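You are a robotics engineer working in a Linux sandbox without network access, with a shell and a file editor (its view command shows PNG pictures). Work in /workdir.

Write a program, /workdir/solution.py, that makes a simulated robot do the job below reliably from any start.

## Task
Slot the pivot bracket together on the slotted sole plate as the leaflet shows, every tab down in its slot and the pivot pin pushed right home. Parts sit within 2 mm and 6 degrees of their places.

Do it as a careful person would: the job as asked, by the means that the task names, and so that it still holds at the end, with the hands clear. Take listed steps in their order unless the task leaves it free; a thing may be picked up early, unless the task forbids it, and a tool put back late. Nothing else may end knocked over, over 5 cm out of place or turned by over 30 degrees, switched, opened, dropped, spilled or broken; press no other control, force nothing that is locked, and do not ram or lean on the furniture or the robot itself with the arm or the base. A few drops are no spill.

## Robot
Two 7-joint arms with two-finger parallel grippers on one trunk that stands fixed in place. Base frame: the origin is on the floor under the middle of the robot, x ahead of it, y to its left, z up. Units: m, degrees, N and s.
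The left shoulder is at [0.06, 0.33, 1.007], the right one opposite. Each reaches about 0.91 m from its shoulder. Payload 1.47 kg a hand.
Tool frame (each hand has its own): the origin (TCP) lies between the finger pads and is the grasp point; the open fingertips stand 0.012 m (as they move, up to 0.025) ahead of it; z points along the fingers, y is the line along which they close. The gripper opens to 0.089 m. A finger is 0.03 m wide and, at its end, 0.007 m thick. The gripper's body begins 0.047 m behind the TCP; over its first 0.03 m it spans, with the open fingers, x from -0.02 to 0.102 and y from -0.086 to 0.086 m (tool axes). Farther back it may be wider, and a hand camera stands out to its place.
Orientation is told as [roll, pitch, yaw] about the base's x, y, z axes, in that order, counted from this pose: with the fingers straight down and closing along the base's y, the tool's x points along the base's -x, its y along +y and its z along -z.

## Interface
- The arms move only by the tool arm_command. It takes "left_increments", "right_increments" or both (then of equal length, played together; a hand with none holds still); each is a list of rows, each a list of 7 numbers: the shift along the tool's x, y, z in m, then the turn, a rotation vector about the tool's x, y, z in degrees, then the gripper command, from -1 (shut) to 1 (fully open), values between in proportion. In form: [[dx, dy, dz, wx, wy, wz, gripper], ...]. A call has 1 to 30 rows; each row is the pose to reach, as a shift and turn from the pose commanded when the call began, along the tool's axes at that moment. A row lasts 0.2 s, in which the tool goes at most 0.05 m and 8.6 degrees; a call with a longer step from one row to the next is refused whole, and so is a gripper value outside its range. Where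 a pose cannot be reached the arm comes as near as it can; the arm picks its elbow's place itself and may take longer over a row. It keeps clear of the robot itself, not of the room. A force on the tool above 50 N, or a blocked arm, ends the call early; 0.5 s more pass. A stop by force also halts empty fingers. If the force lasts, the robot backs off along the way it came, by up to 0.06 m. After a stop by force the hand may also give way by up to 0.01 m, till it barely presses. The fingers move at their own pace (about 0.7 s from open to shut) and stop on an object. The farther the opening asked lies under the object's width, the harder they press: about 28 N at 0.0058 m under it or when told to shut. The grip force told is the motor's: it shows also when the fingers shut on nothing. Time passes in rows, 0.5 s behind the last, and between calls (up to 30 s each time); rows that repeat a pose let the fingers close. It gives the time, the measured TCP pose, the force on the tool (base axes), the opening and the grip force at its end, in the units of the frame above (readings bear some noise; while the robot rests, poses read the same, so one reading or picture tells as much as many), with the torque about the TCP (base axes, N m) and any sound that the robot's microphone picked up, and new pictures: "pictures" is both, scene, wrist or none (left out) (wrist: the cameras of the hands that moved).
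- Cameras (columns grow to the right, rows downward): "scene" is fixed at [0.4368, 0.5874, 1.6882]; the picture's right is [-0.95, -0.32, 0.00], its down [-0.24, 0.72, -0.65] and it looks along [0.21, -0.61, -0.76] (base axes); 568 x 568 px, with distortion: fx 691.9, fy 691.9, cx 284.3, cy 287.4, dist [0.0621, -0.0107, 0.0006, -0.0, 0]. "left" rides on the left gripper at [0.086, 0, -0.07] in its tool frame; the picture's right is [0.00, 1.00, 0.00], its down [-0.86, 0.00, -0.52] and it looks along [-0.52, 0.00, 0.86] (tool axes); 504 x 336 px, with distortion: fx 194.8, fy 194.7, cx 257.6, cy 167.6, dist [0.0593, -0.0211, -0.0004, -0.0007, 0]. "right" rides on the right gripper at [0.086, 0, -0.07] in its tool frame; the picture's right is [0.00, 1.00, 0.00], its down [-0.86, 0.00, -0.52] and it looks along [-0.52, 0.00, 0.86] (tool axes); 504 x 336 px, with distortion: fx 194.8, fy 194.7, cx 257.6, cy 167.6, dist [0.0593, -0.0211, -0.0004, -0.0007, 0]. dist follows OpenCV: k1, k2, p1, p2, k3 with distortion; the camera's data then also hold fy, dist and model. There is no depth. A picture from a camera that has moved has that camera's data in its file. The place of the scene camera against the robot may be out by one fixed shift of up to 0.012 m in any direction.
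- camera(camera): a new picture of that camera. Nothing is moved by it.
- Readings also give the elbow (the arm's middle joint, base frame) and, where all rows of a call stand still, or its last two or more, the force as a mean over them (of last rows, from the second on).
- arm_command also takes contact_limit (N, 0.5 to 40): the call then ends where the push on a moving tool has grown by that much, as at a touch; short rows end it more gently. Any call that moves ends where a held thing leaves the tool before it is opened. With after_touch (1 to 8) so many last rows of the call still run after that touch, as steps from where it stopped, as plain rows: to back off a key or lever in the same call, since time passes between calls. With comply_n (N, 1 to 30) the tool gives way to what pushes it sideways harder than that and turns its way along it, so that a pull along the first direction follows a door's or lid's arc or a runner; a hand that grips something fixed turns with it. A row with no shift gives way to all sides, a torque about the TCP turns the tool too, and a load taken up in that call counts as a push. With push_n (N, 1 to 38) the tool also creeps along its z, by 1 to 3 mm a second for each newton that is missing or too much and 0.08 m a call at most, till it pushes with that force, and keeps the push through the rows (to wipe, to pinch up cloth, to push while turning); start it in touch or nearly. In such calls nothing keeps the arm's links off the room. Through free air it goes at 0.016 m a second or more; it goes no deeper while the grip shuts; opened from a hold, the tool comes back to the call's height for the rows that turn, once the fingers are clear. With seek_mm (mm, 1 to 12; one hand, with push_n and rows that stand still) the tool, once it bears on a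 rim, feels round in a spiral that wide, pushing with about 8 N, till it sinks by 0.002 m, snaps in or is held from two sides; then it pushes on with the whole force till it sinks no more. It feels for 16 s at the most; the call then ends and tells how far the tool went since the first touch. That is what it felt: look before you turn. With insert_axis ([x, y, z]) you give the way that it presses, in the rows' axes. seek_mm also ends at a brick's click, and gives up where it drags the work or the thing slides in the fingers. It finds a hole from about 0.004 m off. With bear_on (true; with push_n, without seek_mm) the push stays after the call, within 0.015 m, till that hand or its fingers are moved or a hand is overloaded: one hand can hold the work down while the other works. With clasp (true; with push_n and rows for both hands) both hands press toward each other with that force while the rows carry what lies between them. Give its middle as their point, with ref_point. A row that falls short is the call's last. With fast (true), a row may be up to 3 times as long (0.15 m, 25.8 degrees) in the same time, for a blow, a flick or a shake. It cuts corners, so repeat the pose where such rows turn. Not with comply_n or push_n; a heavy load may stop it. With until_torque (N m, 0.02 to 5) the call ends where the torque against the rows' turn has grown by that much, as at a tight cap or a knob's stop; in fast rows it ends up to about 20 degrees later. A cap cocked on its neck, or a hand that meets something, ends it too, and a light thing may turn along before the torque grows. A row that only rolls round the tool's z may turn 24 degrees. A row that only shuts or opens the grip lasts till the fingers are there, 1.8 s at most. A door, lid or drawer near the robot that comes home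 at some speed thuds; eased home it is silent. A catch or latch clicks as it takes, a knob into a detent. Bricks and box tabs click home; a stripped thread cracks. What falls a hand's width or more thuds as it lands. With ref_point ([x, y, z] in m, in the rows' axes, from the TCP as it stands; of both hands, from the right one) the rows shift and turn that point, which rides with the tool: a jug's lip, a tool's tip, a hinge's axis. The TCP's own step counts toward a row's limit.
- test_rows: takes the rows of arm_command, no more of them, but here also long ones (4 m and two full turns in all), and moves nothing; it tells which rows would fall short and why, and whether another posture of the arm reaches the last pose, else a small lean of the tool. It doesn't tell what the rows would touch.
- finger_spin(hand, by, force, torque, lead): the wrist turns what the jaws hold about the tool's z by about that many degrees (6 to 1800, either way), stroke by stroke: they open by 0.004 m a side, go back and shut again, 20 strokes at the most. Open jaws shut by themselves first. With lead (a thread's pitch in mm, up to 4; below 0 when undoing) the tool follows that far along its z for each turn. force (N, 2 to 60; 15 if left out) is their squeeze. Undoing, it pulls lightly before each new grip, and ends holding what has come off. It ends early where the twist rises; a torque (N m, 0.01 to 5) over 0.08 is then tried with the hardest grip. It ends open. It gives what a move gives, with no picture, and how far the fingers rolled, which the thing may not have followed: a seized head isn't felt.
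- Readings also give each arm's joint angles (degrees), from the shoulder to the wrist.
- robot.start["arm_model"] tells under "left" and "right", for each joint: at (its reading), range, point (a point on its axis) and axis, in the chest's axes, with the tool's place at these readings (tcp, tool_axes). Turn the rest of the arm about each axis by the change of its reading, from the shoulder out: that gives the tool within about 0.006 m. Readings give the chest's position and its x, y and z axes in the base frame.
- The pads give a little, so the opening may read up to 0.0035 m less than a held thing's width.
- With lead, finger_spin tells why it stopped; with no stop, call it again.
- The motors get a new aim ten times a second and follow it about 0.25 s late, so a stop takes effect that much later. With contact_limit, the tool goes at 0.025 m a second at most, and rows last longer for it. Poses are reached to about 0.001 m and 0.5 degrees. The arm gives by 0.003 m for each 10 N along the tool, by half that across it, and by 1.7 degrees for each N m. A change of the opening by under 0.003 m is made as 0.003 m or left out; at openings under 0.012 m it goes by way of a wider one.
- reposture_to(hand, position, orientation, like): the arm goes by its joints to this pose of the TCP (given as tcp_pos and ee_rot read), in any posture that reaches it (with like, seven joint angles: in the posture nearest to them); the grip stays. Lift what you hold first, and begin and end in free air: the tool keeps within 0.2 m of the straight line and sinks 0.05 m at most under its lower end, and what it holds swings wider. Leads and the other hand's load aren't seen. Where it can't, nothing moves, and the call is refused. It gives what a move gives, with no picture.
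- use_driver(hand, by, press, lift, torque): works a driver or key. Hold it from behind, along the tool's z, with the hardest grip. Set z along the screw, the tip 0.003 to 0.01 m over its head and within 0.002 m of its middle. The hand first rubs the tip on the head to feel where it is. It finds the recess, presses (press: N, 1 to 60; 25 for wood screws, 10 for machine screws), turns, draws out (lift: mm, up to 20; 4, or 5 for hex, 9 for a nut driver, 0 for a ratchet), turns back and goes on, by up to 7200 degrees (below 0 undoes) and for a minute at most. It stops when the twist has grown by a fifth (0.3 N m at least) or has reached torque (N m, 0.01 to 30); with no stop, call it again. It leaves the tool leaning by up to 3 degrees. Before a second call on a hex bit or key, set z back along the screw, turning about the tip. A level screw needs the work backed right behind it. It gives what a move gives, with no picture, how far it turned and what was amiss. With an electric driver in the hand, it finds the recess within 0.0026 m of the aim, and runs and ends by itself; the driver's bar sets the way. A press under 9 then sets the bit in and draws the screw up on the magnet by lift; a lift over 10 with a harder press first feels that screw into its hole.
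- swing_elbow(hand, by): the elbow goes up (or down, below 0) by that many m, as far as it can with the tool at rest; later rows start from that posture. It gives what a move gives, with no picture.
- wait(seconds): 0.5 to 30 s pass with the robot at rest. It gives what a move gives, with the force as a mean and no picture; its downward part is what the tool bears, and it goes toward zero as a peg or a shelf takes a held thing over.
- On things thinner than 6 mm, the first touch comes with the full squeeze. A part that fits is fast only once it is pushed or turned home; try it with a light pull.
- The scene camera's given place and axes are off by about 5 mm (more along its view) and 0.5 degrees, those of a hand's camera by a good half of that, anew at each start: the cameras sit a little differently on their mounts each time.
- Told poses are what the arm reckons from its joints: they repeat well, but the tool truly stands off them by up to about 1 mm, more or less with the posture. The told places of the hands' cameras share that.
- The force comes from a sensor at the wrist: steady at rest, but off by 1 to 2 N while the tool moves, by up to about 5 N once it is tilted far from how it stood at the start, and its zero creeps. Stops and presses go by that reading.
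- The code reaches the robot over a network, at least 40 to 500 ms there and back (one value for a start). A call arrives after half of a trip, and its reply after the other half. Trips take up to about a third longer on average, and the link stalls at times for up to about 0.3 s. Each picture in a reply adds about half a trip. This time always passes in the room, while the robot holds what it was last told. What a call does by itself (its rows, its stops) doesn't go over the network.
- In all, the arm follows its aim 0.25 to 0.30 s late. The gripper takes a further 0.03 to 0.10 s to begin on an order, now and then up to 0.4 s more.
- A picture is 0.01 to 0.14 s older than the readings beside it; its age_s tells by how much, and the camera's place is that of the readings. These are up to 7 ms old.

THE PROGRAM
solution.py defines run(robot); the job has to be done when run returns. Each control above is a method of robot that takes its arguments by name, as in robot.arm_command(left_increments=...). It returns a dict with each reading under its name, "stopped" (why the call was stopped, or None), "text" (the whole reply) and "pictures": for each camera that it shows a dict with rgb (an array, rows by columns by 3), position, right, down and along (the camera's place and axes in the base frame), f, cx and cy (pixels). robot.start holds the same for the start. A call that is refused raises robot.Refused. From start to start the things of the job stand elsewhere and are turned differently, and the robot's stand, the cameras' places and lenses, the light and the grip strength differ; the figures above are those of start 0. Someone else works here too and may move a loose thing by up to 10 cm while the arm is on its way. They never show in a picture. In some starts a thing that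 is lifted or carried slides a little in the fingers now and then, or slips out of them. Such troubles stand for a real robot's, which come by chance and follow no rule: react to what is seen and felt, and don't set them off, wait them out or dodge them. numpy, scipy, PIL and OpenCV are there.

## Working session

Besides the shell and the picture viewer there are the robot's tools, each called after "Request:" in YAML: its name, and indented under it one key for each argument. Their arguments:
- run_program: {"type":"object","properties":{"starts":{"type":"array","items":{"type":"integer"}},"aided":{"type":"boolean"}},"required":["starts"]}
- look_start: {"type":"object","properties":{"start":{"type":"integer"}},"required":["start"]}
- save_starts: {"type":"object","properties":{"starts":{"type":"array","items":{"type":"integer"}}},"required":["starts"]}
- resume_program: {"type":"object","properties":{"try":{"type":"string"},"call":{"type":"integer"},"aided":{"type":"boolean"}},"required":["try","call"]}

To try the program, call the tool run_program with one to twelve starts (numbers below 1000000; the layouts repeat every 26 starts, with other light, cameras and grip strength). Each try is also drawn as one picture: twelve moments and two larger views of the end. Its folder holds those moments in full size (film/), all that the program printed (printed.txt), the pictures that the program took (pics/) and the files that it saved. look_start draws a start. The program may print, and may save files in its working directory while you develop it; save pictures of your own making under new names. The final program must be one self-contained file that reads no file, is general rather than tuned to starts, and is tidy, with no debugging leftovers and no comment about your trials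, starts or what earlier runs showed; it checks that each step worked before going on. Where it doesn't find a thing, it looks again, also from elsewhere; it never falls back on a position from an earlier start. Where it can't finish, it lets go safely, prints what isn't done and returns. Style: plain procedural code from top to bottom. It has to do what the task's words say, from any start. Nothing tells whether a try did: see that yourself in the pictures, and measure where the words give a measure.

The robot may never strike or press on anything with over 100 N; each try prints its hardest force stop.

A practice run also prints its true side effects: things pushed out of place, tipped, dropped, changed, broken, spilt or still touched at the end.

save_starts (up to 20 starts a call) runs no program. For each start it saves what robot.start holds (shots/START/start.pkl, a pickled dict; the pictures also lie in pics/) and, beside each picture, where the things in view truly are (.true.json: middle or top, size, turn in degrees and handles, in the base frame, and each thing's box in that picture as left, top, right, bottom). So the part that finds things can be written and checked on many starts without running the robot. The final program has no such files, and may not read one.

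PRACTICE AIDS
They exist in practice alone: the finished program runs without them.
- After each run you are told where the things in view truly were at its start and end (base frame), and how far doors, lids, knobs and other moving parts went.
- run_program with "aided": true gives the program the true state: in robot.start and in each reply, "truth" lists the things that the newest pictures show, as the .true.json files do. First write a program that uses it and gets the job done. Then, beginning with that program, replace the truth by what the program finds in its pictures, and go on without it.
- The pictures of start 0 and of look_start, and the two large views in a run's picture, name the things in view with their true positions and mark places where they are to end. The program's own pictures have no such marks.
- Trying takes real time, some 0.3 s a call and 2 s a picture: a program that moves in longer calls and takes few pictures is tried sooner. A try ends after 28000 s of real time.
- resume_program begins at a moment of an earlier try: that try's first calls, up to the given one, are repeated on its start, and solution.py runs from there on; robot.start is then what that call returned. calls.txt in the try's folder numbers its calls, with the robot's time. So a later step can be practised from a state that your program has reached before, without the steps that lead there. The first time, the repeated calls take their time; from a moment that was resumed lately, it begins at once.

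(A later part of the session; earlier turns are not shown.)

View /workdir/v/a.png

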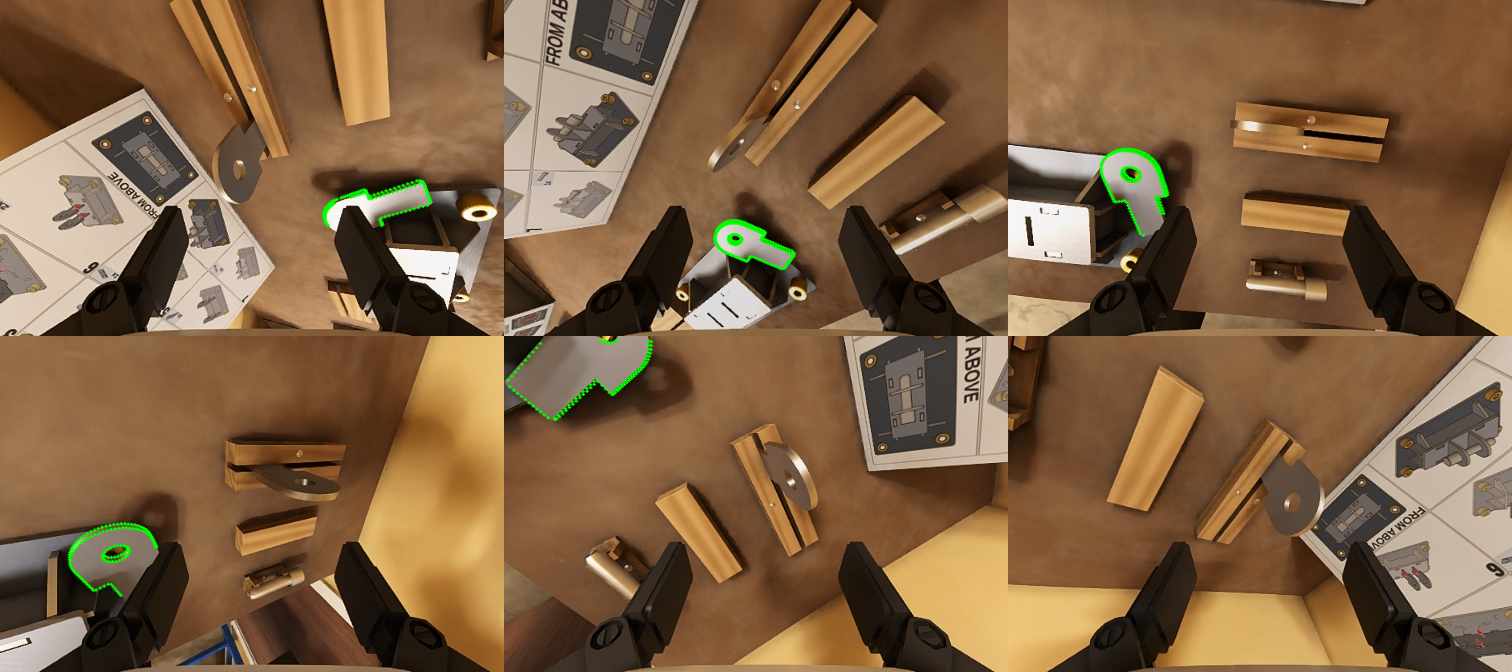

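```bash
cd /workdir && wc -l src/*.py && cat build.sh && cat src/a_geom.py src/d_move.py
```

```text
    90 src/a_geom.py
   147 src/b_shapes.py
   321 src/c_see.py
   424 src/d_move.py
   219 src/e_find.py
   153 src/e_search.py
   257 src/f_plan.py
   281 src/g_handle.py
   114 src/h_plate.py
   147 src/y_main.py
    56 src/z_debug.py
  2209 total
cd /workdir
if [ "$1" = final ]; then cat src/[a-y]_*.py | grep -v '# DBG$' > solution.py; else cat src/[a-z]_*.py > solution.py; fi
[ -n "$2" ] && cat "$2" >> solution.py
python3 -m pyflakes solution.py 2>/dev/null; python3 -c "import solution"
"""Slots the pivot bracket together on its sole plate.

Order of the leaflet: sole plate, four bosses, two long ribs, two cross ribs,
deck, two cheeks, pivot pin. The parts are found by fitting their outlines to
the pictures of the hand cameras, and are felt into their slots.
Lengths are in m unless a name or comment says mm; poses are 4 x 4 matrices.
"""
import heapq
import itertools

import cv2
import numpy as np
from scipy.ndimage import distance_transform_edt
from scipy.optimize import least_squares, linear_sum_assignment
from scipy.spatial import ConvexHull, cKDTree
from scipy.spatial.transform import Rotation

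MM = 0.001
DEG = np.pi / 180
X, Y, Z = np.eye(3)


# ---------------------------------------------------------------- poses

def unit(v):
    v = np.asarray(v, float)
    return v / np.maximum(np.linalg.norm(v, axis=-1, keepdims=True), 1e-12)


def frame(axes, origin=(0, 0, 0)):
    pose = np.eye(4)
    pose[:3, :3], pose[:3, 3] = axes, origin
    return pose


def shift(*offset):
    return frame(np.eye(3), np.ravel(offset))


def turn(axis, degrees):
    return frame(cv2.Rodrigues(unit(axis) * degrees * DEG)[0])


def twist(six):
    """The pose for a shift (first three) and a rotation vector (last three)."""
    return frame(cv2.Rodrigues(np.array(six[3:], float))[0], six[:3])


def untwist(pose):
    return np.r_[pose[:3, 3], Rotation.from_matrix(pose[:3, :3]).as_rotvec()]


def inverse(pose):
    return frame(pose[:3, :3].T, -pose[:3, :3].T @ pose[:3, 3])


def carry(pose, points):
    return np.asarray(points, float) @ pose[:3, :3].T + pose[:3, 3]


def apart(a, b):
    """Distance (m) and angle (degrees) between two poses."""
    six = untwist(inverse(a) @ b)
    return np.linalg.norm(six[:3]), np.linalg.norm(six[3:]) / DEG


def heading(pose):
    return np.arctan2(pose[1, 0], pose[0, 0]) / DEG


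def tilt_of(pose):
    return np.arccos(np.clip(pose[2, 2], -1, 1)) / DEG


def flat_pose(x, y, z, yaw):
    return shift(x, y, z) @ turn(Z, yaw)


def levelled(pose, height):
    return flat_pose(*pose[:2, 3], height, heading(pose))


def between(a, b, share):
    six = untwist(inverse(a) @ b)
    return a @ twist(six * share)


def raised(pose, height):
    return shift(0, 0, height) @ pose


# ---------------------------------------------------------------- the robot

HANDS = ("left", "right")
HOMES = {"left": (0.44, 0.36), "right": (0.44, -0.3)}
DOWN = frame(np.diag([1.0, -1, -1]))
FULL_OPENING = 0.089
LONGEST_REACH = 0.642
# How far a part may hang down in the fingers once it has slid; so much room is kept between it and the work.
SLIDES = {"boss": 0.012, "long rib": 0.025, "cross rib": 0.02, "deck": 0.018, "cheek": 0.02, "pin": 0.014}
PLAIN_POSTURE = (0, -18, 0, 131, 0, 67, 0)
MOUNT = frame(np.array([Y, -unit([0.8556, 0, 0.5176]), unit([-0.5176, 0, 0.8556])]).T, (0.086, 0, -0.07))
state = {}


def begin(robot):
    state.clear()
    state.update(robot=robot, reading=robot.start, things=[], held={}, grip={}, arm={},
                 bench=0.74, side_fence=-0.43, far_fence=0.82, plate_near=False, work_in_doubt=False,
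                 mount={hand: MOUNT for hand in HANDS}, opening={hand: FULL_OPENING for hand in HANDS})
    for hand in HANDS:
        model = robot.start["arm_model"][hand]
        joints = np.array(model["point"]) + robot.start["chest position"]
        to_tcp = np.array(model["tcp"]) - model["point"][4]
        length = to_tcp @ unit(model["axis"][6])
        forearm = joints[4] - joints[3]
        state["arm"][hand] = dict(shoulder=joints[0], upper=np.linalg.norm(joints[3] - joints[0]), fore=np.linalg.norm(forearm),
                                  kink=np.arccos(abs(unit(forearm) @ unit(model["axis"][4]))),
                                  wrist_offset=np.sqrt(to_tcp @ to_tcp - length ** 2), tool_length=abs(length))


def tool_pose(hand):
    told = Rotation.from_euler("xyz", state["reading"][hand + "_ee_rot"], degrees=True).as_matrix()
    return frame(told @ np.diag([-1.0, 1, -1]), state["reading"][hand + "_tcp_pos"])


def finger_gap(hand):
    return state["reading"][hand + "_gripper_width"]


def held_pose(hand):
    return tool_pose(hand) @ state["held"][hand][1]


def has_lost_hold(hand):
    return finger_gap(hand) < state["grip"][hand] - 0.003


def to_wrist(hand, pose):
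    """The line from the shoulder to the wrist that this tool pose needs."""
    arm, ahead = state["arm"][hand], pose[:3, 2]
    way = pose[:3, 3] - arm["tool_length"] * ahead - arm["shoulder"]
    return way - arm["wrist_offset"] * unit(way - (way @ ahead) * ahead)


def stretch(hand, pose):
    return np.linalg.norm(to_wrist(hand, pose))


def wrist_and_elbow(hand, pose):
    """With the elbow up: how far the wrist is from straight, where it would flip over (degrees), and the elbow's place."""
    arm, way = state["arm"][hand], to_wrist(hand, pose)
    distance, along = np.linalg.norm(way), unit(way)
    up = unit(Z - along[2] * along)
    dip = np.arccos(min(1, (distance ** 2 + arm["fore"] ** 2 - arm["upper"] ** 2) / (2 * distance * arm["fore"])))
    down = np.arcsin(-pose[:3, 2] @ (np.cos(dip + arm["kink"]) * up + np.sin(dip + arm["kink"]) * along))
    aside = np.arcsin(np.linalg.det([pose[:3, 2], along, up]))
    return (down + 0.4 * abs(aside)) / DEG, arm["shoulder"] + way - arm["fore"] * (np.cos(dip) * along - np.sin(dip) * up)


def arm_at(hand, angles):
    """The tool's pose, the places of the joints and their axes at these joint angles."""
    model, link = state["robot"].start["arm_model"][hand], shift(state["robot"].start["chest position"])
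    places, axes = [], []
    for angle, zero, point, axis in zip(angles, model["at"], np.array(model["point"]), model["axis"]):
        places.append(carry(link, point))
        axes.append(link[:3, :3] @ axis)
        link = link @ shift(point) @ turn(axis, angle - zero) @ shift(-point)
    return link @ frame(np.transpose(model["tool_axes"]), model["tcp"]), np.array(places), np.array(axes)


def postures(hand, angles, poses, elbow_up=False):
    """Joint angles and elbow places along these tool poses, when the joints move as little as they can."""
    track, elbows = [], []
    for pose in poses:
        for share in (0.5, 1, 1):
            tool, places, axes = arm_at(hand, angles)
            rows = [np.cross(axes, tool[:3, 3] - places).T, axes.T]
            errors = [pose[:3, 3] - tool[:3, 3], untwist(pose @ inverse(tool))[3:]]
            if elbow_up:
                rows.append(0.3 * np.cross(axes, places[3] - places).T * (np.arange(7) < 3))
                errors.append(0.3 * (wrist_and_elbow(hand, pose)[1] - places[3]))
            rows = np.vstack(rows)
            angles = angles + share * np.linalg.solve(rows.T @ rows + 1e-4 * np.eye(7), rows.T @ np.concatenate(errors)) / DEG
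        track.append(angles)
        elbows.append(places[3])
    return np.array(track), np.array(elbows)


def bearing(hand, point):
    way = np.asarray(point) - state["arm"][hand]["shoulder"]
    return np.arctan2(way[1], way[0]) / DEG


def lean_and_spin(hand, pose):
    """The tool's lean from straight down (rotation vector) and its roll from camera-outward (degrees)."""
    axis = np.cross(-Z, pose[:3, 2])
    lean = unit(axis) * np.arccos(np.clip(-pose[2, 2], -1, 1))
    yaw = heading(twist(np.r_[0, 0, 0, -lean]) @ pose)
    return lean, (yaw - bearing(hand, pose[:3, 3]) + 180) % 360 - 180


def tool_at(hand, point, spin=0, lean=(0, 0, 0)):
    return twist(np.r_[point, lean]) @ turn(Z, bearing(hand, point) + spin) @ DOWN


def outward(hand, point, out, aside=0):
    """The lean that points the fingers away from the shoulder and to its left, by so many degrees."""
    return carry(turn(Z, bearing(hand, point)), [aside * DEG, -out * DEG, 0])


def arm_cost(hand, tools):
    """How awkward these tool poses are for the arm; infinite where it cannot take one of them safely."""
    spare = LONGEST_REACH - max(stretch(hand, tool) for tool in tools)
    spin = abs(lean_and_spin(hand, tools[0])[1]) if spare > 0 else np.inf
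    if spin > 165:
        return np.inf
    bends, elbows = zip(*(wrist_and_elbow(hand, tool) for tool in tools))
    wrist = state["arm"][hand]["shoulder"] + to_wrist(hand, tools[0])
    crowded = min(np.linalg.norm(point[:2] - HOMES[other_hand(hand)]) for point in (wrist, tools[0][:3, 3])) < 0.25
    cramped = stretch(hand, tools[0]) < 0.3 or min(elbow[1] for elbow in elbows) < state["side_fence"] + 0.085
    if crowded or cramped or min(bends) < 14:
        return np.inf
    return (spin / 130) ** 4 + (spin / 200) ** 2 + 2 * max(0, 1 - spare / 0.04) ** 2 + max(0, 2 - min(bends) / 15) ** 2


def within_reach(hand, pose):
    """The pose, leant outward about the TCP as far as the arm needs to get there."""
    for out in range(50):
        leant = twist(np.r_[pose[:3, 3], outward(hand, pose[:3, 3], out)]) @ frame(pose[:3, :3])
        if stretch(hand, leant) <= LONGEST_REACH:
            break
    return leant


def send(paths, **options):
    """One call: takes each hand through its poses. Returns why it stopped early, or None."""
    for hand, poses in paths.items():
        origin = inverse(tool_pose(hand))
        grip = float(np.clip(2 * state["opening"][hand] / FULL_OPENING - 1, -1, 1))
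        options[hand + "_increments"] = [[*(untwist(origin @ pose) / [1, 1, 1, DEG, DEG, DEG]).tolist(), grip]
                                         for pose in poses]
    state["reading"] = state["robot"].arm_command(**options)
    state["work_in_doubt"] |= "thud" in str(state["reading"].get("heard"))
    if any(has_lost_hold(hand) for hand in state["held"]):
        raise RuntimeError("a part slipped out of the fingers")
    return state["reading"]["stopped"]


def rows_through(hand, corners, step=0.035):
    """Poses that lead from the tool's place through the corners in straight lines, one for each row."""
    poses, last = [], tool_pose(hand)
    for corner in corners:
        distance, angle = apart(last, corner)
        count = int(max(distance / step, angle / 7)) + 1
        poses += [between(last, corner, (k + 1) / count) for k in range(count)]
        last = corner
    return poses


def rows_off_wall(hand, poses, limit):
    """How many of these poses the arm passes before its elbow comes nearer to the wall than the limit."""
    near = postures(hand, state["reading"][hand + "_joint angles"], poses)[1][:, 1] < limit
    return near.argmax() if near.any() else len(poses)


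def follow(hand, corners, step=0.035, **options):
    """Goes through the poses in straight lines. Returns why it stopped early, or None."""
    poses = rows_through(hand, corners, step)
    limit = min(state["side_fence"] + 0.068, state["reading"][hand + "_elbow"][1] - 0.005)
    while poses:
        count = rows_off_wall(hand, poses[:30], limit)
        if not count:
            state["reading"] = state["robot"].swing_elbow(hand=hand, by=0.12)
            print("   elbow swung", state["reading"]["t"], state["reading"][hand + "_elbow"], state["reading"]["stopped"])  # DBG
            count = rows_off_wall(hand, poses[:30], limit)
        if not count:
            return "the elbow would meet the wall"
        distance, angle = apart(tool_pose(hand), poses[0])
        stopped = "fell behind" if distance > 0.049 or angle > 8.5 else send({hand: poses[:count]}, **options)
        if stopped:
            return stopped
        poses = poses[count:]
    return None


def set_fingers(openings):
    state["opening"].update(openings)
    return send({hand: [tool_pose(hand)] * 2 for hand in openings})


def look(hand):
    """A picture of the hand's camera, placed by the tool's pose and the camera's mount."""
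    view = make_view(state["robot"].camera(camera=hand)["pictures"][hand])
    tool = tool_pose(hand)
    view.update(hand=hand, tool=tool, pose=tool @ state["mount"][hand])
    mask_lumps(view, tool, gripper_lumps(finger_gap(hand))[:7])
    return view


# ---------------------------------------------------------------- keeping clear

def hand_points(width):
    """Points all over the hand's surface, in the tool frame."""
    key = "hand %d" % round(width / MM)
    if key not in state:
        points = []
        for lump in gripper_lumps(width):
            for a, b, c in lump[ConvexHull(lump).simplices]:
                count = int(max(np.linalg.norm([b - a, c - a, c - b], axis=1)) / 0.004) + 1
                u, v = np.array([(i, j) for i in range(count + 1) for j in range(count + 1 - i)]).T / count
                points.append(a + u[:, None] * (b - a) + v[:, None] * (c - a))
        points = np.vstack(points)
        spacing = np.where(points[:, 2:] > -0.02, 0.003, np.where(points[:, 2:] > -0.13, 0.006, 0.02))
        state[key] = points[np.unique(np.c_[np.round(points / spacing), spacing], axis=0, return_index=True)[1]]
    return state[key]


def others_than(*left_out):
    """(shape, pose) of the things that are known to stand on the bench."""
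    return [(SHAPES[thing["name"]], thing["pose"]) for thing in state["things"]
            if thing["known"] and not any(thing is other for other in left_out)]


def distances(points, things, far):
    """How far each point is from the nearest of the things, up to `far`."""
    least = np.full(len(points), far)
    low = np.flatnonzero(points[:, 2] < max([pose[2, 3] for _, pose in things], default=0) + 0.06 + far)
    for shape, pose in things:
        near = low[np.abs(points[low, :2] - pose[:2, 3]).max(1) < 0.135 + far]
        for body in shape if len(near) else ():
            local = carry(inverse(pose @ body["place"]), points[near]) / MM
            boxed = np.clip(local, body["low"], body["high"])
            cells = np.round((boxed[:, :2] - body["corner"]) / CELL).astype(int)
            beside = body["distance"][cells[:, 1], cells[:, 0]]
            least[near] = np.minimum(least[near], np.hypot(np.linalg.norm(local - boxed, axis=1), beside) * MM)
    return least


def clearance(points, things, far=0.03):
    """The least distance from the points to the things and the bench, up to `far`."""
    return min(points[:, 2].min() - state["bench"], distances(points, things, far).min())


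def fence_room(points):
    """Room to the wall beside the kit and to the leaflet, which leans back behind the farthest thing."""
    ahead = state["far_fence"] + 0.55 * (points[:, 2] - state["bench"]) - points[:, 0]
    return min(ahead.min(), points[:, 1].min() - state["side_fence"])


def way_up(tool):
    """The steepest direction in the plane of the pads: the way the hand comes to a part and leaves it."""
    return unit(Z - tool[2, 1] * tool[:3, 1])


def backed_off(tool, distance):
    return shift(distance * way_up(tool)) @ tool


def moving_points(hand):
    points = hand_points(max(finger_gap(hand), state["opening"][hand]))
    if hand in state["held"]:
        part, in_hand = state["held"][hand]
        points = np.vstack([points, carry(in_hand, outline(part["name"]))])
    return points


def swing(hand, start, goal, height):
    """Poses from above the start to above the goal, no lower than the height, never past the wrist's stop."""
    (lean_a, spin_a), (lean_b, spin_b) = lean_and_spin(hand, start), lean_and_spin(hand, goal)
    a, b = (np.r_[pose[:2, 3], max(pose[2, 3], height)] for pose in (start, goal))
    degrees = np.hypot(abs(spin_b - spin_a) + abs(bearing(hand, a) - bearing(hand, b)), np.linalg.norm(lean_b - lean_a) / DEG)
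    count = int(max(np.linalg.norm(b - a) / 0.03, degrees / 6.5)) + 1
    return [within_reach(hand, tool_at(hand, a + (b - a) * share, spin_a + (spin_b - spin_a) * share,
                                       lean_a + (lean_b - lean_a) * share)) for share in np.linspace(0, 1, count + 1)]


def crossing(hand, goal):
    """The swing from the tool's place to the goal at the lowest height that clears everything."""
    start, things, points = tool_pose(hand), others_than(), moving_points(hand)
    for height in min(start[2, 3], goal[2, 3]) + np.arange(0, 0.25, 0.015):
        across = swing(hand, start, goal, height)
        if all(clearance(carry(pose, points), things) > 0.014 for pose in across):
            break
    return across


def move(hand, corners, step=0.035):
    stopped = follow(hand, corners, step)
    distance, angle = apart(tool_pose(hand), corners[-1])
    if stopped or distance > 0.012 or angle > 5:
        raise RuntimeError("a move was cut short (%s)" % (stopped or "out of reach").split(";")[0])


def home_pose(hand):
    return tool_at(hand, (*HOMES[hand], state["bench"] + 0.25))


def well_above(hand, pose):
    return within_reach(hand, raised(pose, max(0, state["bench"] + 0.21 - pose[2, 3])))


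def go_by_joints(hand, pose):
    """Rises clear of everything and takes the arm to a high pose by its joints, with the elbow up."""
    if tool_pose(hand)[2, 3] < state["bench"] + 0.2:
        move(hand, [well_above(hand, tool_pose(hand))])
    like = postures(hand, PLAIN_POSTURE, [home_pose(hand)] * 2 + swing(hand, home_pose(hand), pose, 0), elbow_up=True)[0][-1]
    angles = Rotation.from_matrix(pose[:3, :3] @ np.diag([-1.0, 1, -1])).as_euler("xyz", degrees=True)
    state["reading"] = state["robot"].reposture_to(hand=hand, position=pose[:3, 3].tolist(), orientation=angles.tolist(),
                                                   like=like.tolist())


def park(*hands):
    for hand in hands:
        if apart(tool_pose(hand), home_pose(hand))[0] > 0.02:
            try:
                go_by_joints(hand, home_pose(hand))
            except (RuntimeError, state["robot"].Refused):
                move(hand, crossing(hand, home_pose(hand)))


def keeps_posture(hand, poses):
    """Whether the arm would pass these poses with its elbow up, clear of the wall and of its joints' stops."""
    track, elbows = postures(hand, state["reading"][hand + "_joint angles"], poses)
    low, high = np.transpose(state["robot"].start["arm_model"][hand]["range"])
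    strays = np.linalg.norm(elbows - [wrist_and_elbow(hand, pose)[1] for pose in poses], axis=1)
    return strays.max() < 0.08 and elbows[:, 1].min() > state["side_fence"] + 0.085 and np.all((track > low) & (track < high))


def travel(hand, goal):
    """Takes the empty hand up, across and down to the goal."""
    across = crossing(hand, goal)
    if not keeps_posture(hand, rows_through(hand, across + [goal])):
        go_by_joints(hand, well_above(hand, goal))
        print("   by joints", hand, state["reading"]["t"], np.round(state["reading"][hand + "_joint angles"]), np.round(state["reading"][hand + "_elbow"] - wrist_and_elbow(hand, tool_pose(hand))[1], 3), six(tool_pose(hand), well_above(hand, goal)), state["reading"]["stopped"])  # DBG
        across = []
    move(hand, across + [goal])
    if apart(tool_pose(hand), goal)[0] > 0.002:
        move(hand, [goal])


def level_legs(first, last, yaw, share, aside):
    """Poses of a part at height zero, along two straight legs that meet so far along and aside of the direct way."""
    tip = untwist(turn(Z, -yaw) @ frame(last[:3, :3] @ first[:3, :3].T))
    a, b = first[:3, 3] * [1, 1, 0], last[:3, 3] * [1, 1, 0]
    via = a + share * (b - a) + aside * unit(np.cross(Z, b - a))
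    legs = []
    for begin, end, since, until in ((a, via, 0, share), (via, b, share, 1)):
        degrees = (until - since) * np.hypot(yaw, np.linalg.norm(tip) / DEG)
        count = int(max(np.linalg.norm(end - begin) / 0.008, degrees / 3)) + 2
        legs.append([shift(point) @ turn(Z, yaw * done) @ twist(tip * done) @ frame(first[:3, :3])
                     for point, done in zip(np.linspace(begin, end, count), np.linspace(since, until, count))])
    return legs


def clears_if_slid(points, slide, things):
    lowered = np.c_[points[:, :2], np.maximum(points[:, 2] - slide, state["bench"] + 0.002)]
    return distances(lowered, things, 0.004).min() > 0.002


def carrying_legs(hand, start, goal):
    """Two level stretches of tool poses that take the held part from over the start to over the goal.

    The way is kept low, short, off the bosses and back from the bench's edge, in case the part is lost on it.
    """
    part, in_hand = state["held"][hand]
    things, points, body = others_than(), moving_points(hand), outline(part["name"])
    work = others_than(*(thing for thing in state["things"] if thing["seat"] is None and thing["name"] not in ("sole", "boss")))
    bosses = np.array([pose[:2, 3] for shape, pose in work if shape is SHAPES["boss"]] + [(0, 0)])
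    margin, shyness = (0.004, 4) if part["name"] == "boss" else (0.006, 0.5)
    first, last = start @ in_hand, goal @ in_hand
    yaw = np.diff([bearing(hand, tool[:3, 3]) + lean_and_spin(hand, tool)[1] for tool in (start, goal)])[0]
    lowest, queue = min(first[2, 3], last[2, 3]), []
    for share, aside in itertools.product((0.15, 0.4, 0.6, 0.85), (0, 0.025, -0.025, 0.05, -0.05, 0.08, -0.08, 0.12, -0.12)):
        legs, risks = level_legs(first, last, yaw, share, aside), []
        for leg in legs:
            gaps = np.array([np.linalg.norm(carry(pose, body[::5])[:, None, :2] - bosses, axis=2).min() for pose in leg])
            brink = np.maximum(0, 0.64 - np.array([pose[0, 3] for pose in leg])) / 0.05
            risks.append(0.015 + apart(leg[0], leg[-1])[0] * np.mean(1 + shyness * (gaps < 0.024) + brink))
        queue.append((0.025 * sum(risks), len(queue), legs, risks, np.zeros(2), 0))
    heapq.heapify(queue)
    while queue:
        cost, index, legs, risks, rises, cleared = heapq.heappop(queue)
        tools = [[raised(pose, lowest + rise) @ inverse(in_hand) for pose in leg] for leg, rise in zip(legs, rises)]
        while cleared < 2 and all(stretch(hand, tool) < LONGEST_REACH + 0.003
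                                  and wrist_and_elbow(hand, tool)[1][1] > state["side_fence"] + 0.08
                                  and clears_if_slid(carry(tool @ in_hand, body), SLIDES[part["name"]], work)
                                  and clears_if_slid(carry(tool @ in_hand, body), SLIDES["boss"], things)
                                  and clearance(carry(tool, points), things, 0.012) > margin
                                  for offset in (0, 2, 1, 3) for tool in tools[cleared][::1 - 2 * cleared][offset::4]):
            cleared += 1
        if cleared == 2:
            return tools
        rises[cleared] += 0.006
        if rises[cleared] < abs(last[2, 3] - first[2, 3]) + 0.12:
            heapq.heappush(queue, (cost + 0.006 * risks[cleared], index, legs, risks, rises, cleared))
    return [swing(hand, start, goal, max(start[2, 3], goal[2, 3]) + 0.08)]


def carry_to(hand, goal, lift):
    """Lifts the held part by so much and brings the tool to the goal."""
    corners = [within_reach(hand, raised(tool_pose(hand), lift))]
    legs = carrying_legs(hand, corners[0], goal)
    print("   carry heights", [round((l[0][2, 3] - corners[0][2, 3]) / MM) for l in legs], "goal %.0f" % ((goal - corners[0])[2, 3] / MM), "via", np.round(legs[0][-1][:2, 3], 3))  # DBG
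    for leg in legs:
        move(hand, corners + leg[:1], step=0.01)
        move(hand, leg[2:-1:2] + leg[-1:], step=0.018)
        corners = []
    if apart(tool_pose(hand), goal)[0] > 0.002:
        move(hand, [goal], step=0.012)


def other_hand(hand):
    return HANDS[hand == "left"]
```

```bash
cd /workdir && cat src/e_find.py src/e_search.py
```

```text
# ---------------------------------------------------------------- finding the kit

BENCH_AREA = ((0.5, 0.92), (-0.58, 0.42))
LEVEL = (4, 4, 1, 0, 0, 3)
ANY_WAY = (4, 4, 4, 8, 8, 8)


def things_named(name):
    return [thing for thing in state["things"] if thing["name"] == name]


def loose(name):
    return [part for part in things_named(name) if part["seat"] is None]


def middle_of(thing):
    return carry(thing["pose"], MIDDLES[thing["name"]])


def add_thing(name, pose):
    """Notes a thing. It is not `known` while it is held or lost, and `astray` once it had to be found again."""
    state["things"].append(dict(name=name, pose=pose, seat=None, known=True, astray=False, tries=[]))
    return state["things"][-1]


def put_sole(pose):
    """Notes where the sole plate is, and with it the parts that are seated on it."""
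    for thing in state["things"]:
        if thing["name"] == "sole":
            thing["pose"] = pose
        elif thing["seat"] is not None:
            thing["pose"] = pose @ thing["seat"]


def sole_pose():
    return things_named("sole")[0]["pose"]


def gaze(hand, point, distance, spin=0, out=0, aside=0):
    """A tool pose from which the camera sees the point clear of the fingers."""
    sight = MOUNT[:3, 3] + distance * unit([-0.33, 0, 0.94])
    for more in range(0, 50, 2):
        pose = tool_at(hand, point, spin, outward(hand, point, out + more, aside)) @ shift(-sight)
        if stretch(hand, pose) < LONGEST_REACH - 0.01:
            break
    return pose


def look_from(hand, pose):
    """A picture from this pose, or from above it where it is not well over all that may stand on the bench."""
    travel(hand, within_reach(hand, raised(pose, max(0, state["bench"] + 0.16 - pose[2, 3]))))
    return look(hand)


def overview(spin=0):
    """Pictures of the whole bench."""
    views = []
    for hand, spots in (("left", [(0.6, 0.3), (0.8, 0.28), (0.8, 0.08), (0.6, 0.05)]),
                        ("right", [(0.6, -0.32), (0.8, -0.33), (0.8, -0.13), (0.62, -0.1)])):
        park(other_hand(hand))
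        state["opening"][hand] = FULL_OPENING
        views += [look_from(hand, gaze(hand, (x, y, state["bench"]), 0.27, spin, 15 + abs(spin) / 3)) for x, y in spots]
    return views


def close_views(point, count=6):
    """Pictures of a spot from near by and from sides as different as the arms have room for."""
    things, points, options = others_than(), hand_points(FULL_OPENING)[::3], []
    for hand, distance, out, aside, spin in itertools.product(HANDS, (0.21, 0.27), (0, 20, 40), (0, 30, -30), (0, 60, -60, 120, -120)):
        tool = gaze(hand, point, distance, spin, out, aside)
        cost, placed, sight = arm_cost(hand, [tool]), carry(tool, points), unit(point - (tool @ MOUNT)[:3, 3])
        if (cost < 2.5 and sight[2] < -0.7 and placed[:, 2].min() > state["bench"] + 0.075
                and fence_room(placed) > 0.03 and clearance(placed, things, 0.04) > 0.035):
            options.append(dict(hand=hand, tool=tool, spin=spin, sight=sight, cost=cost / 12 + 3 * distance))
    if not options:
        return close_views(point + 0.03 * unit(sole_pose()[:3, 3] - point) + 0.005 * Z, count)
    chosen = []
    for _ in range(min(count, len(options))):
        chosen.append(min(options, key=lambda option: option["cost"] - min(
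            [np.linalg.norm(option["sight"] - other["sight"]) for other in chosen], default=-option["sight"][2])))
    views = []
    for option in sorted(chosen, key=lambda option: (option["hand"], option["spin"])):
        park(other_hand(option["hand"]))
        state["opening"][option["hand"]] = FULL_OPENING
        travel(option["hand"], option["tool"])
        views.append(look(option["hand"]))
    return views


def best_fit(shape, poses, views, slack=LEVEL, others=(), reaches=(4, 2.5, 1.5)):
    fits = [fit(shape, pose, views, slack, reaches, others) for pose in poses]
    return max(fits, key=lambda found: found["match"] * min(1, found["count"] / 60))


def calibrate(views, sole):
    """Finds how the hand cameras sit on their mounts, and the sole plate's pose, from views of that plate."""
    sightings = []
    for view in views:
        found = fit(SHAPES["sole"], sole, [view], (8, 8, 8, 1, 1, 2), (9, 6, 4, 2.5, 1.5, 1.2))
        if found["match"] > 0.5 and found["count"] > 200:
            spread = 3 * np.linalg.inv(found["information"]) + np.diag([0.35 * MM] * 3 + [0.06 * DEG] * 3) ** 2
            sightings.append((view, inverse(view["pose"]) @ found["pose"], np.linalg.cholesky(np.linalg.inv(spread)).T))
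    if any(sum(view["hand"] == hand for view, _, _ in sightings) < 4 for hand in HANDS):
        return None

    def unpack(x):
        mounts = {"left": MOUNT @ twist(x[:6]), "right": MOUNT @ twist(x[6:12])}
        return mounts, flat_pose(*(sole[:3, 3] + x[12:15]), heading(sole) + x[15] / DEG)

    def misfit(x):
        mounts, plate = unpack(x)
        rows = [weight @ untwist(inverse(plate) @ view["tool"] @ mounts[view["hand"]] @ seen)
                for view, seen, weight in sightings]
        return np.concatenate(rows + [x[:12] / np.tile([3 * MM] * 3 + [0.4 * DEG] * 3, 2)])

    state["mount"], plate = unpack(least_squares(misfit, np.zeros(16), loss="soft_l1", f_scale=2, x_scale=1e-3).x)
    for view in views:
        view["pose"] = view["tool"] @ state["mount"][view["hand"]]
    return plate


def find_level(name, views):
    """Finds a rack with its parts, the deck, the pin or the sole plate; None if it is not to be seen."""
    shape = SHAPES[name] + [body for part, place in WITH_IT.get(name, ()) if part in NEEDED for body in moved(SHAPES[part], place)]
    others, height = others_than(*things_named(name)), state["bench"] + STANDS[name]
    if name == "pin":    # it is so plain that any tube resembles it, so each strip of the bench has its own candidates
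        strips = np.linspace(*BENCH_AREA[1], 4)
        poses = [pose for ys in zip(strips, strips[1:]) for pose in search(PIN_PLAN, views, height, (BENCH_AREA[0], ys), 360, 5)]
    else:
        poses = search(SHAPES[name], views, height, BENCH_AREA, 180, 4)
    if name in ("pin", "rib rack"):
        middle = shift(-0.022 if name == "pin" else 0, 0, 0)
        poses += [pose @ middle @ turn(Z, 180) @ inverse(middle) for pose in poses]
    poses = [pose for pose in poses if all(np.linalg.norm(pose[:2, 3] - other[:2, 3]) > 0.04 for _, other in others)]
    found = best_fit(shape, poses, views, others=others) if poses else None
    return found["pose"] if found and found["match"] > 0.4 else None


def brass_share(view, pose, others):
    """How much of a boss at this pose the view shows as brass; None where it shows too little of it."""
    if "brass" not in view:
        view["brass"] = cv2.dilate(brass(view).astype(np.uint8), np.ones((3, 3), np.uint8))
    points = carry(pose, [(x * MM, y * MM, z * MM) for x, y in arc(0, 0, 10) for z in (3, 8, 13)])
    pixels, shown = project(view, points)
    at = np.clip(np.round(pixels).astype(int), 0, np.array(view["free"].shape[::-1]) - 1)
    shown &= view["free"][at[:, 1], at[:, 0]] & ~hidden(view["pose"][:3, 3], points, others)
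    return view["brass"][at[shown, 1], at[shown, 0]].mean() if shown.mean() > 0.5 else None


def find_bosses(views, others):
    """Poses of the bosses that stand on the bench, surest first."""
    level = state["bench"] + STANDS["boss"]
    spots = []
    for view in views:
        blobs = cv2.morphologyEx(brass(view).astype(np.uint8), cv2.MORPH_CLOSE, np.ones((5, 5), np.uint8))
        _, _, stats, middles = cv2.connectedComponentsWithStats(blobs)
        for spot, area in zip(on_level(view, middles, level + 0.008)[1:], stats[1:, cv2.CC_STAT_AREA]):
            size = np.sqrt(area) * np.linalg.norm(spot - view["pose"][:3, 3]) / view["f"][0]
            if 0.008 < size < 0.06 and all(low - 0.02 < v < high for v, (low, high) in zip(spot, BENCH_AREA)):
                spots.append(spot)
    found = []
    for spot in spots:
        if any(np.linalg.norm(spot[:2] - pose[:2, 3]) < 0.012 and merit > 0.35 for merit, pose in found):
            continue
        starts = [flat_pose(spot[0] + dx, spot[1] + dy, level, 0) for dx, dy in ((0, 0), (4e-3, 0), (-4e-3, 0), (0, 4e-3), (0, -4e-3))]
        near = sorted((view for view in views if brass_share(view, starts[0], others) is not None),
                      key=lambda view: np.linalg.norm(view["pose"][:3, 3] - spot))[:5]
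        if near:
            best = best_fit(SHAPES["boss"], starts, near, (6, 6, 0.5, 0, 0, 0), others)
            shares = [brass_share(view, best["pose"], others) or 0 for view in near]
            found.append((best["match"] * min(1, 1.5 * np.median(shares)), best["pose"]))
    poses = []
    for merit, pose in sorted(found, key=lambda entry: -entry[0]):
        if merit > 0.25 and all(apart(pose, other)[0] > 0.02 for other in poses):
            poses.append(pose)
    return poses


def find_or_look_again(name, views):
    """The level pose of a thing; as long as it is not seen, pictures from elsewhere are added to the views."""
    for spin in (0, -45, 45):
        if spin:
            views += overview(spin)
        pose = find_level(name, views)
        if pose is not None:
            return pose
    raise RuntimeError("the %s is not to be seen" % name)


def survey():
    """Looks the bench over, calibrates the hand cameras on the sole plate and notes where everything is."""
    for hand in HANDS:
        go_by_joints(hand, home_pose(hand))
    views = overview()
    for distance in (0.22, 0.19, 0.25):
        sole = find_or_look_again("sole", views)
        for hand in HANDS[::-1]:
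            park(other_hand(hand))
            views += [look_from(hand, gaze(hand, sole[:3, 3], distance, *way))
                      for way in ((-85, 10, -15), (-30, 35, 15), (30, 0, -20), (85, 10, 15))]
        sole = calibrate(views, sole)
        if sole is not None:
            break
    else:
        raise RuntimeError("the cameras could not be set up on the sole plate")
    state.update(bench=sole[2, 3] - STANDS["sole"], things=[])
    add_thing("sole", sole)
    for name in ("rib rack", "deck", "cheek rack", "pin"):
        pose = levelled(find_or_look_again(name, views), state["bench"] + STANDS[name])
        add_thing(name, pose)
        for other, place in WITH_IT[name]:
            add_thing(other, pose @ place)
    for pose in find_bosses(views, others_than())[:NEEDED["boss"]]:
        add_thing("boss", levelled(pose, state["bench"] + STANDS["boss"]))
    state["side_fence"] = min(thing["pose"][1, 3] - (0.19 if thing["name"] == "deck" else 0.07) for thing in state["things"])
    state["far_fence"] = max(state["far_fence"], *(thing["pose"][0, 3] + 0.03 for thing in state["things"]))
    while len(things_named("boss")) < NEEDED["boss"]:
        add_thing("boss", sole)["known"] = False


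# ---------------------------------------------------------------- finding again what has fallen or been moved

def free_seats(name):
    taken = [part["seat"] for part in things_named(name) if part["seat"] is not None]
    return [seat for seat in SEATS[name] if all(apart(seat, other)[0] > 0.01 for other in taken)]


def is_on_plate(point):
    return bool(np.all(np.abs(carry(inverse(sole_pose()), point)[:2]) < (0.12, 0.08)))


def lose(part):
    part.update(known=False, seat=None)


def note_pose(part, pose):
    """Notes where a lost part was found, and whether that is in one of its seats."""
    name = part["name"]
    part.update(pose=pose, known=True, astray=True)
    for seat in [twin for seat in free_seats(name) for twin in twins(name, seat)]:
        distance, angle = apart(sole_pose() @ seat, pose)
        if distance < 0.0022 and angle < (10 if name == "boss" else 4):
            part.update(pose=sole_pose() @ seat, seat=seat)


def fit_work(views):
    """The pose in which close views show the sole plate with all that is seated on it."""
    built = [thing for thing in state["things"] if thing["name"] == "sole" or thing["seat"] is not None]
    shape = [body for thing in built for body in moved(SHAPES[thing["name"]], inverse(sole_pose()) @ thing["pose"])]
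    others = others_than(*built) + [(SHAPES[part["name"]], held_pose(hand)) for hand, (part, _) in state["held"].items()]
    found = fit(shape, sole_pose(), views, (6, 6, 1, 0.1, 0.1, 3), (5, 3, 2, 1.5, 1.2), others)
    print("   sole fit", round(found["match"], 2), found["count"], six(sole_pose(), found["pose"]))  # DBG
    if found["match"] < 0.4:
        raise RuntimeError("the sole plate is not where it was")
    return found["pose"]


def check_work():
    """Looks at the work from all round: notes where the plate lies, and which parts have left their seats."""
    sole = things_named("sole")[0]
    views = close_views(sole["pose"][:3, 3] + 0.01 * Z)
    found = fit(SHAPES["sole"], sole["pose"], views, (10, 10, 0.3, 0, 0, 5), (9, 6, 4, 2.5, 1.5), others_than(sole))
    pose = found["pose"] if found["match"] > 0.4 else find_or_look_again("sole", overview())
    put_sole(levelled(min(twins("sole", pose), key=lambda twin: apart(twin, sole["pose"])[1]), sole["pose"][2, 3]))
    seated = [part for name in NEEDED for part in things_named(name) if part["seat"] is not None]
    for part in seated:
        found = fit(SHAPES[part["name"]], part["pose"], views, (2, 2, 2, 1, 1, 1), (3, 2, 1.5), others_than(part))
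        print("   still", part["name"], round(found["match"], 2), found["count"], six(part["pose"], found["pose"]))  # DBG
        off = (found["pose"] - part["pose"])[:3, 3]
        in_place = found["match"] > 0.42 and np.linalg.norm(off) < 0.0032 and off[2] < 0.002
        if part["name"] in ("boss", seated[-1]["name"]) and found["count"] > 40 and not in_place:
            lose(part)
    state["work_in_doubt"] = False


def boss_pose(views, point):
    """How the boss near this point lies, or None where there is none."""
    others, floors = others_than(), np.array([state["bench"]] + [sole_pose()[2, 3]] * is_on_plate(point))
    fits = []
    for floor, tilt in itertools.product(floors, BOSS_TILTS):
        attitude, slack = resting_boss(np.zeros(3), 0, tilt), (5, 5, 0.7, 0, 0, 20 * bool(tilt % 180))
        shape = moved(SHAPES["boss"], attitude)
        starts = [flat_pose(*point[:2], floor, yaw) for yaw in range(0, 360, 30 if tilt % 180 else 360)]
        found = best_fit(shape, starts, views, slack, others, (6, 4, 2.5, 1.5))
        starts = [found["pose"] @ turn(Z, yaw) @ shift(0.003 * way) for yaw in (0, 180) for way in (0 * X, X, -X, Y, -Y)]
        found = best_fit(shape, starts, views, slack, others, (3, 2, 1.5, 1.2))
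        fits.append(dict(found, pose=found["pose"] @ attitude))
    pose = max(fits, key=lambda found: found["match"] * found["count"] ** 0.15)["pose"]
    found = fit(SHAPES["boss"], pose, views, ANY_WAY, (3, 2, 1.5, 1.2), others)
    pose = found["pose"]
    print("  boss seen", [(round(float(f["match"]), 2), f["count"]) for f in fits], np.round(pose[:3, 3], 3), round(tilt_of(pose)), round(found["match"], 2), found["count"])  # DBG
    if found["match"] < 0.45:
        return None
    tilt = min(BOSS_TILTS, key=lambda usual: abs(usual - tilt_of(pose)))
    tilt = tilt if abs(tilt - tilt_of(pose)) < 9 else tilt_of(pose)
    yaw, middle = np.arctan2(pose[1, 2], pose[0, 2]) / DEG, carry(pose, MIDDLES["boss"])
    lowest = middle[2] - carry(resting_boss(np.zeros(3), 0, tilt), MIDDLES["boss"])[2]
    floor = floors[np.abs(floors - lowest).argmin()]
    return resting_boss(np.r_[middle[:2], floor if abs(floor - lowest) < 0.003 else lowest], yaw, tilt)


def find_boss_again(boss):
    """Where a lost boss lies: first it is sought round its last place, then all over the bench."""
    def is_new(pose):
        return pose is not None and all(np.linalg.norm((carry(pose, MIDDLES["boss"]) - middle_of(other))[:2]) > 0.014
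                                        for other in things_named("boss") if other["known"])

    last = middle_of(boss)
    for spin in (None, 0, -45, 45):
        views = close_views(last) if spin is None else overview(spin)
        poses = find_bosses(views, [other for other in others_than() if other[0] is not SHAPES["boss"]])
        for pose in filter(is_new, poses):
            point = carry(pose, MIDDLES["boss"])
            near = spin is None and np.linalg.norm(point - last) < 0.05
            pose = boss_pose(views if near else close_views(point), point)
            if is_new(pose):
                return pose
    return None


def part_pose(part, views, spot):
    """The best fit of a lost rib, deck, cheek or pin to these views of a spot, however it lies; or None."""
    name, others, bench = part["name"], others_than(), state["bench"]
    points, tangents = edge_cloud(views, np.r_[spot[:2] - 0.16, bench - 0.004], np.r_[spot[:2] + 0.16, bench + 0.125])
    new = ((points[:, 2] > bench + 0.0025) & (distances(points, others, 0.003) > 0.0025) & (points[:, 1] < BENCH_AREA[1][1])
           & (points[:, 0] < state["far_fence"] + 0.05 + 0.55 * (points[:, 2] - bench)))
    starts = [part["pose"]]
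    if new.sum() > 50:
        starts += cloud_poses(SHAPES[name] + PIN_PLAN * (name == "pin"), points[new], tangents[new], bench)
    centre, fits = shift((outline(name).min(0) + outline(name).max(0)) / 2), []
    for _ in range(2):
        fits += [fit(SHAPES[name], pose, views, (6, 6, 6, 10, 10, 10), (5, 3, 2, 1.5, 1.2), others) for pose in starts]
        fits = sorted((found for found in fits if found["count"] > 30 * len(views) and all(
            np.linalg.norm(carry(found["pose"], MIDDLES[name]) - middle_of(other)) > 0.006
            for other in things_named(name) if other["known"])), key=lambda found: -found["match"])
        starts = [found["pose"] @ centre @ change @ inverse(centre) for found in fits[:2]
                  for change in (turn(X, 180), turn(Z, 180), *(shift(0.004 * way) for way in (X, -X, Y, -Y, Z, -Z)))]
    print("  part seen", name, np.round(spot[:2], 2), len(views), new.sum(), [round(float(f["match"]), 2) for f in fits[:8]], fits and (fits[0]["count"], np.round(carry(fits[0]["pose"], MIDDLES[name]), 3), round(tilt_of(fits[0]["pose"]))))  # DBG
    return fits[0] if fits else None


def right_way_up(name, pose):
    """The deck is the same on both faces, and the pin all round."""
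    if name == "deck" and pose[2, 2] < 0:
        return pose @ shift(2 * MIDDLES[name]) @ turn(X, 180)
    if name == "pin":
        return pose @ turn(X, np.arctan2(-pose[2, 1], pose[2, 2]) / DEG)
    return pose


def find_part_again(part):
    """Where a lost part lies: first it is sought round its last place, then all over the bench."""
    last, level = middle_of(part), state["bench"] + 0.015
    spots = [np.array([x, y, level]) for x in (0.6, 0.78) for y in np.arange(state["side_fence"] + 0.12, 0.36, 0.2)]
    for spot in [np.r_[last[:2], level]] + sorted(spots, key=lambda spot: np.linalg.norm(spot - last)):
        found = part_pose(part, close_views(spot), spot)
        if found and found["match"] > 0.4:
            middle = carry(found["pose"], MIDDLES[part["name"]])
            if found["match"] < 0.55 or np.linalg.norm(middle - spot) > 0.07:
                found = part_pose(dict(part, pose=found["pose"]), close_views(middle, 8), middle)
            if found and found["match"] > 0.47:
                return right_way_up(part["name"], found["pose"])
    return None


def find_again(part):
    """Looks for a lost part and notes where it lies; whether it was found."""
    pose = find_boss_again(part) if part["name"] == "boss" else find_part_again(part)
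    if pose is not None:
        note_pose(part, pose)
    return pose is not None
```

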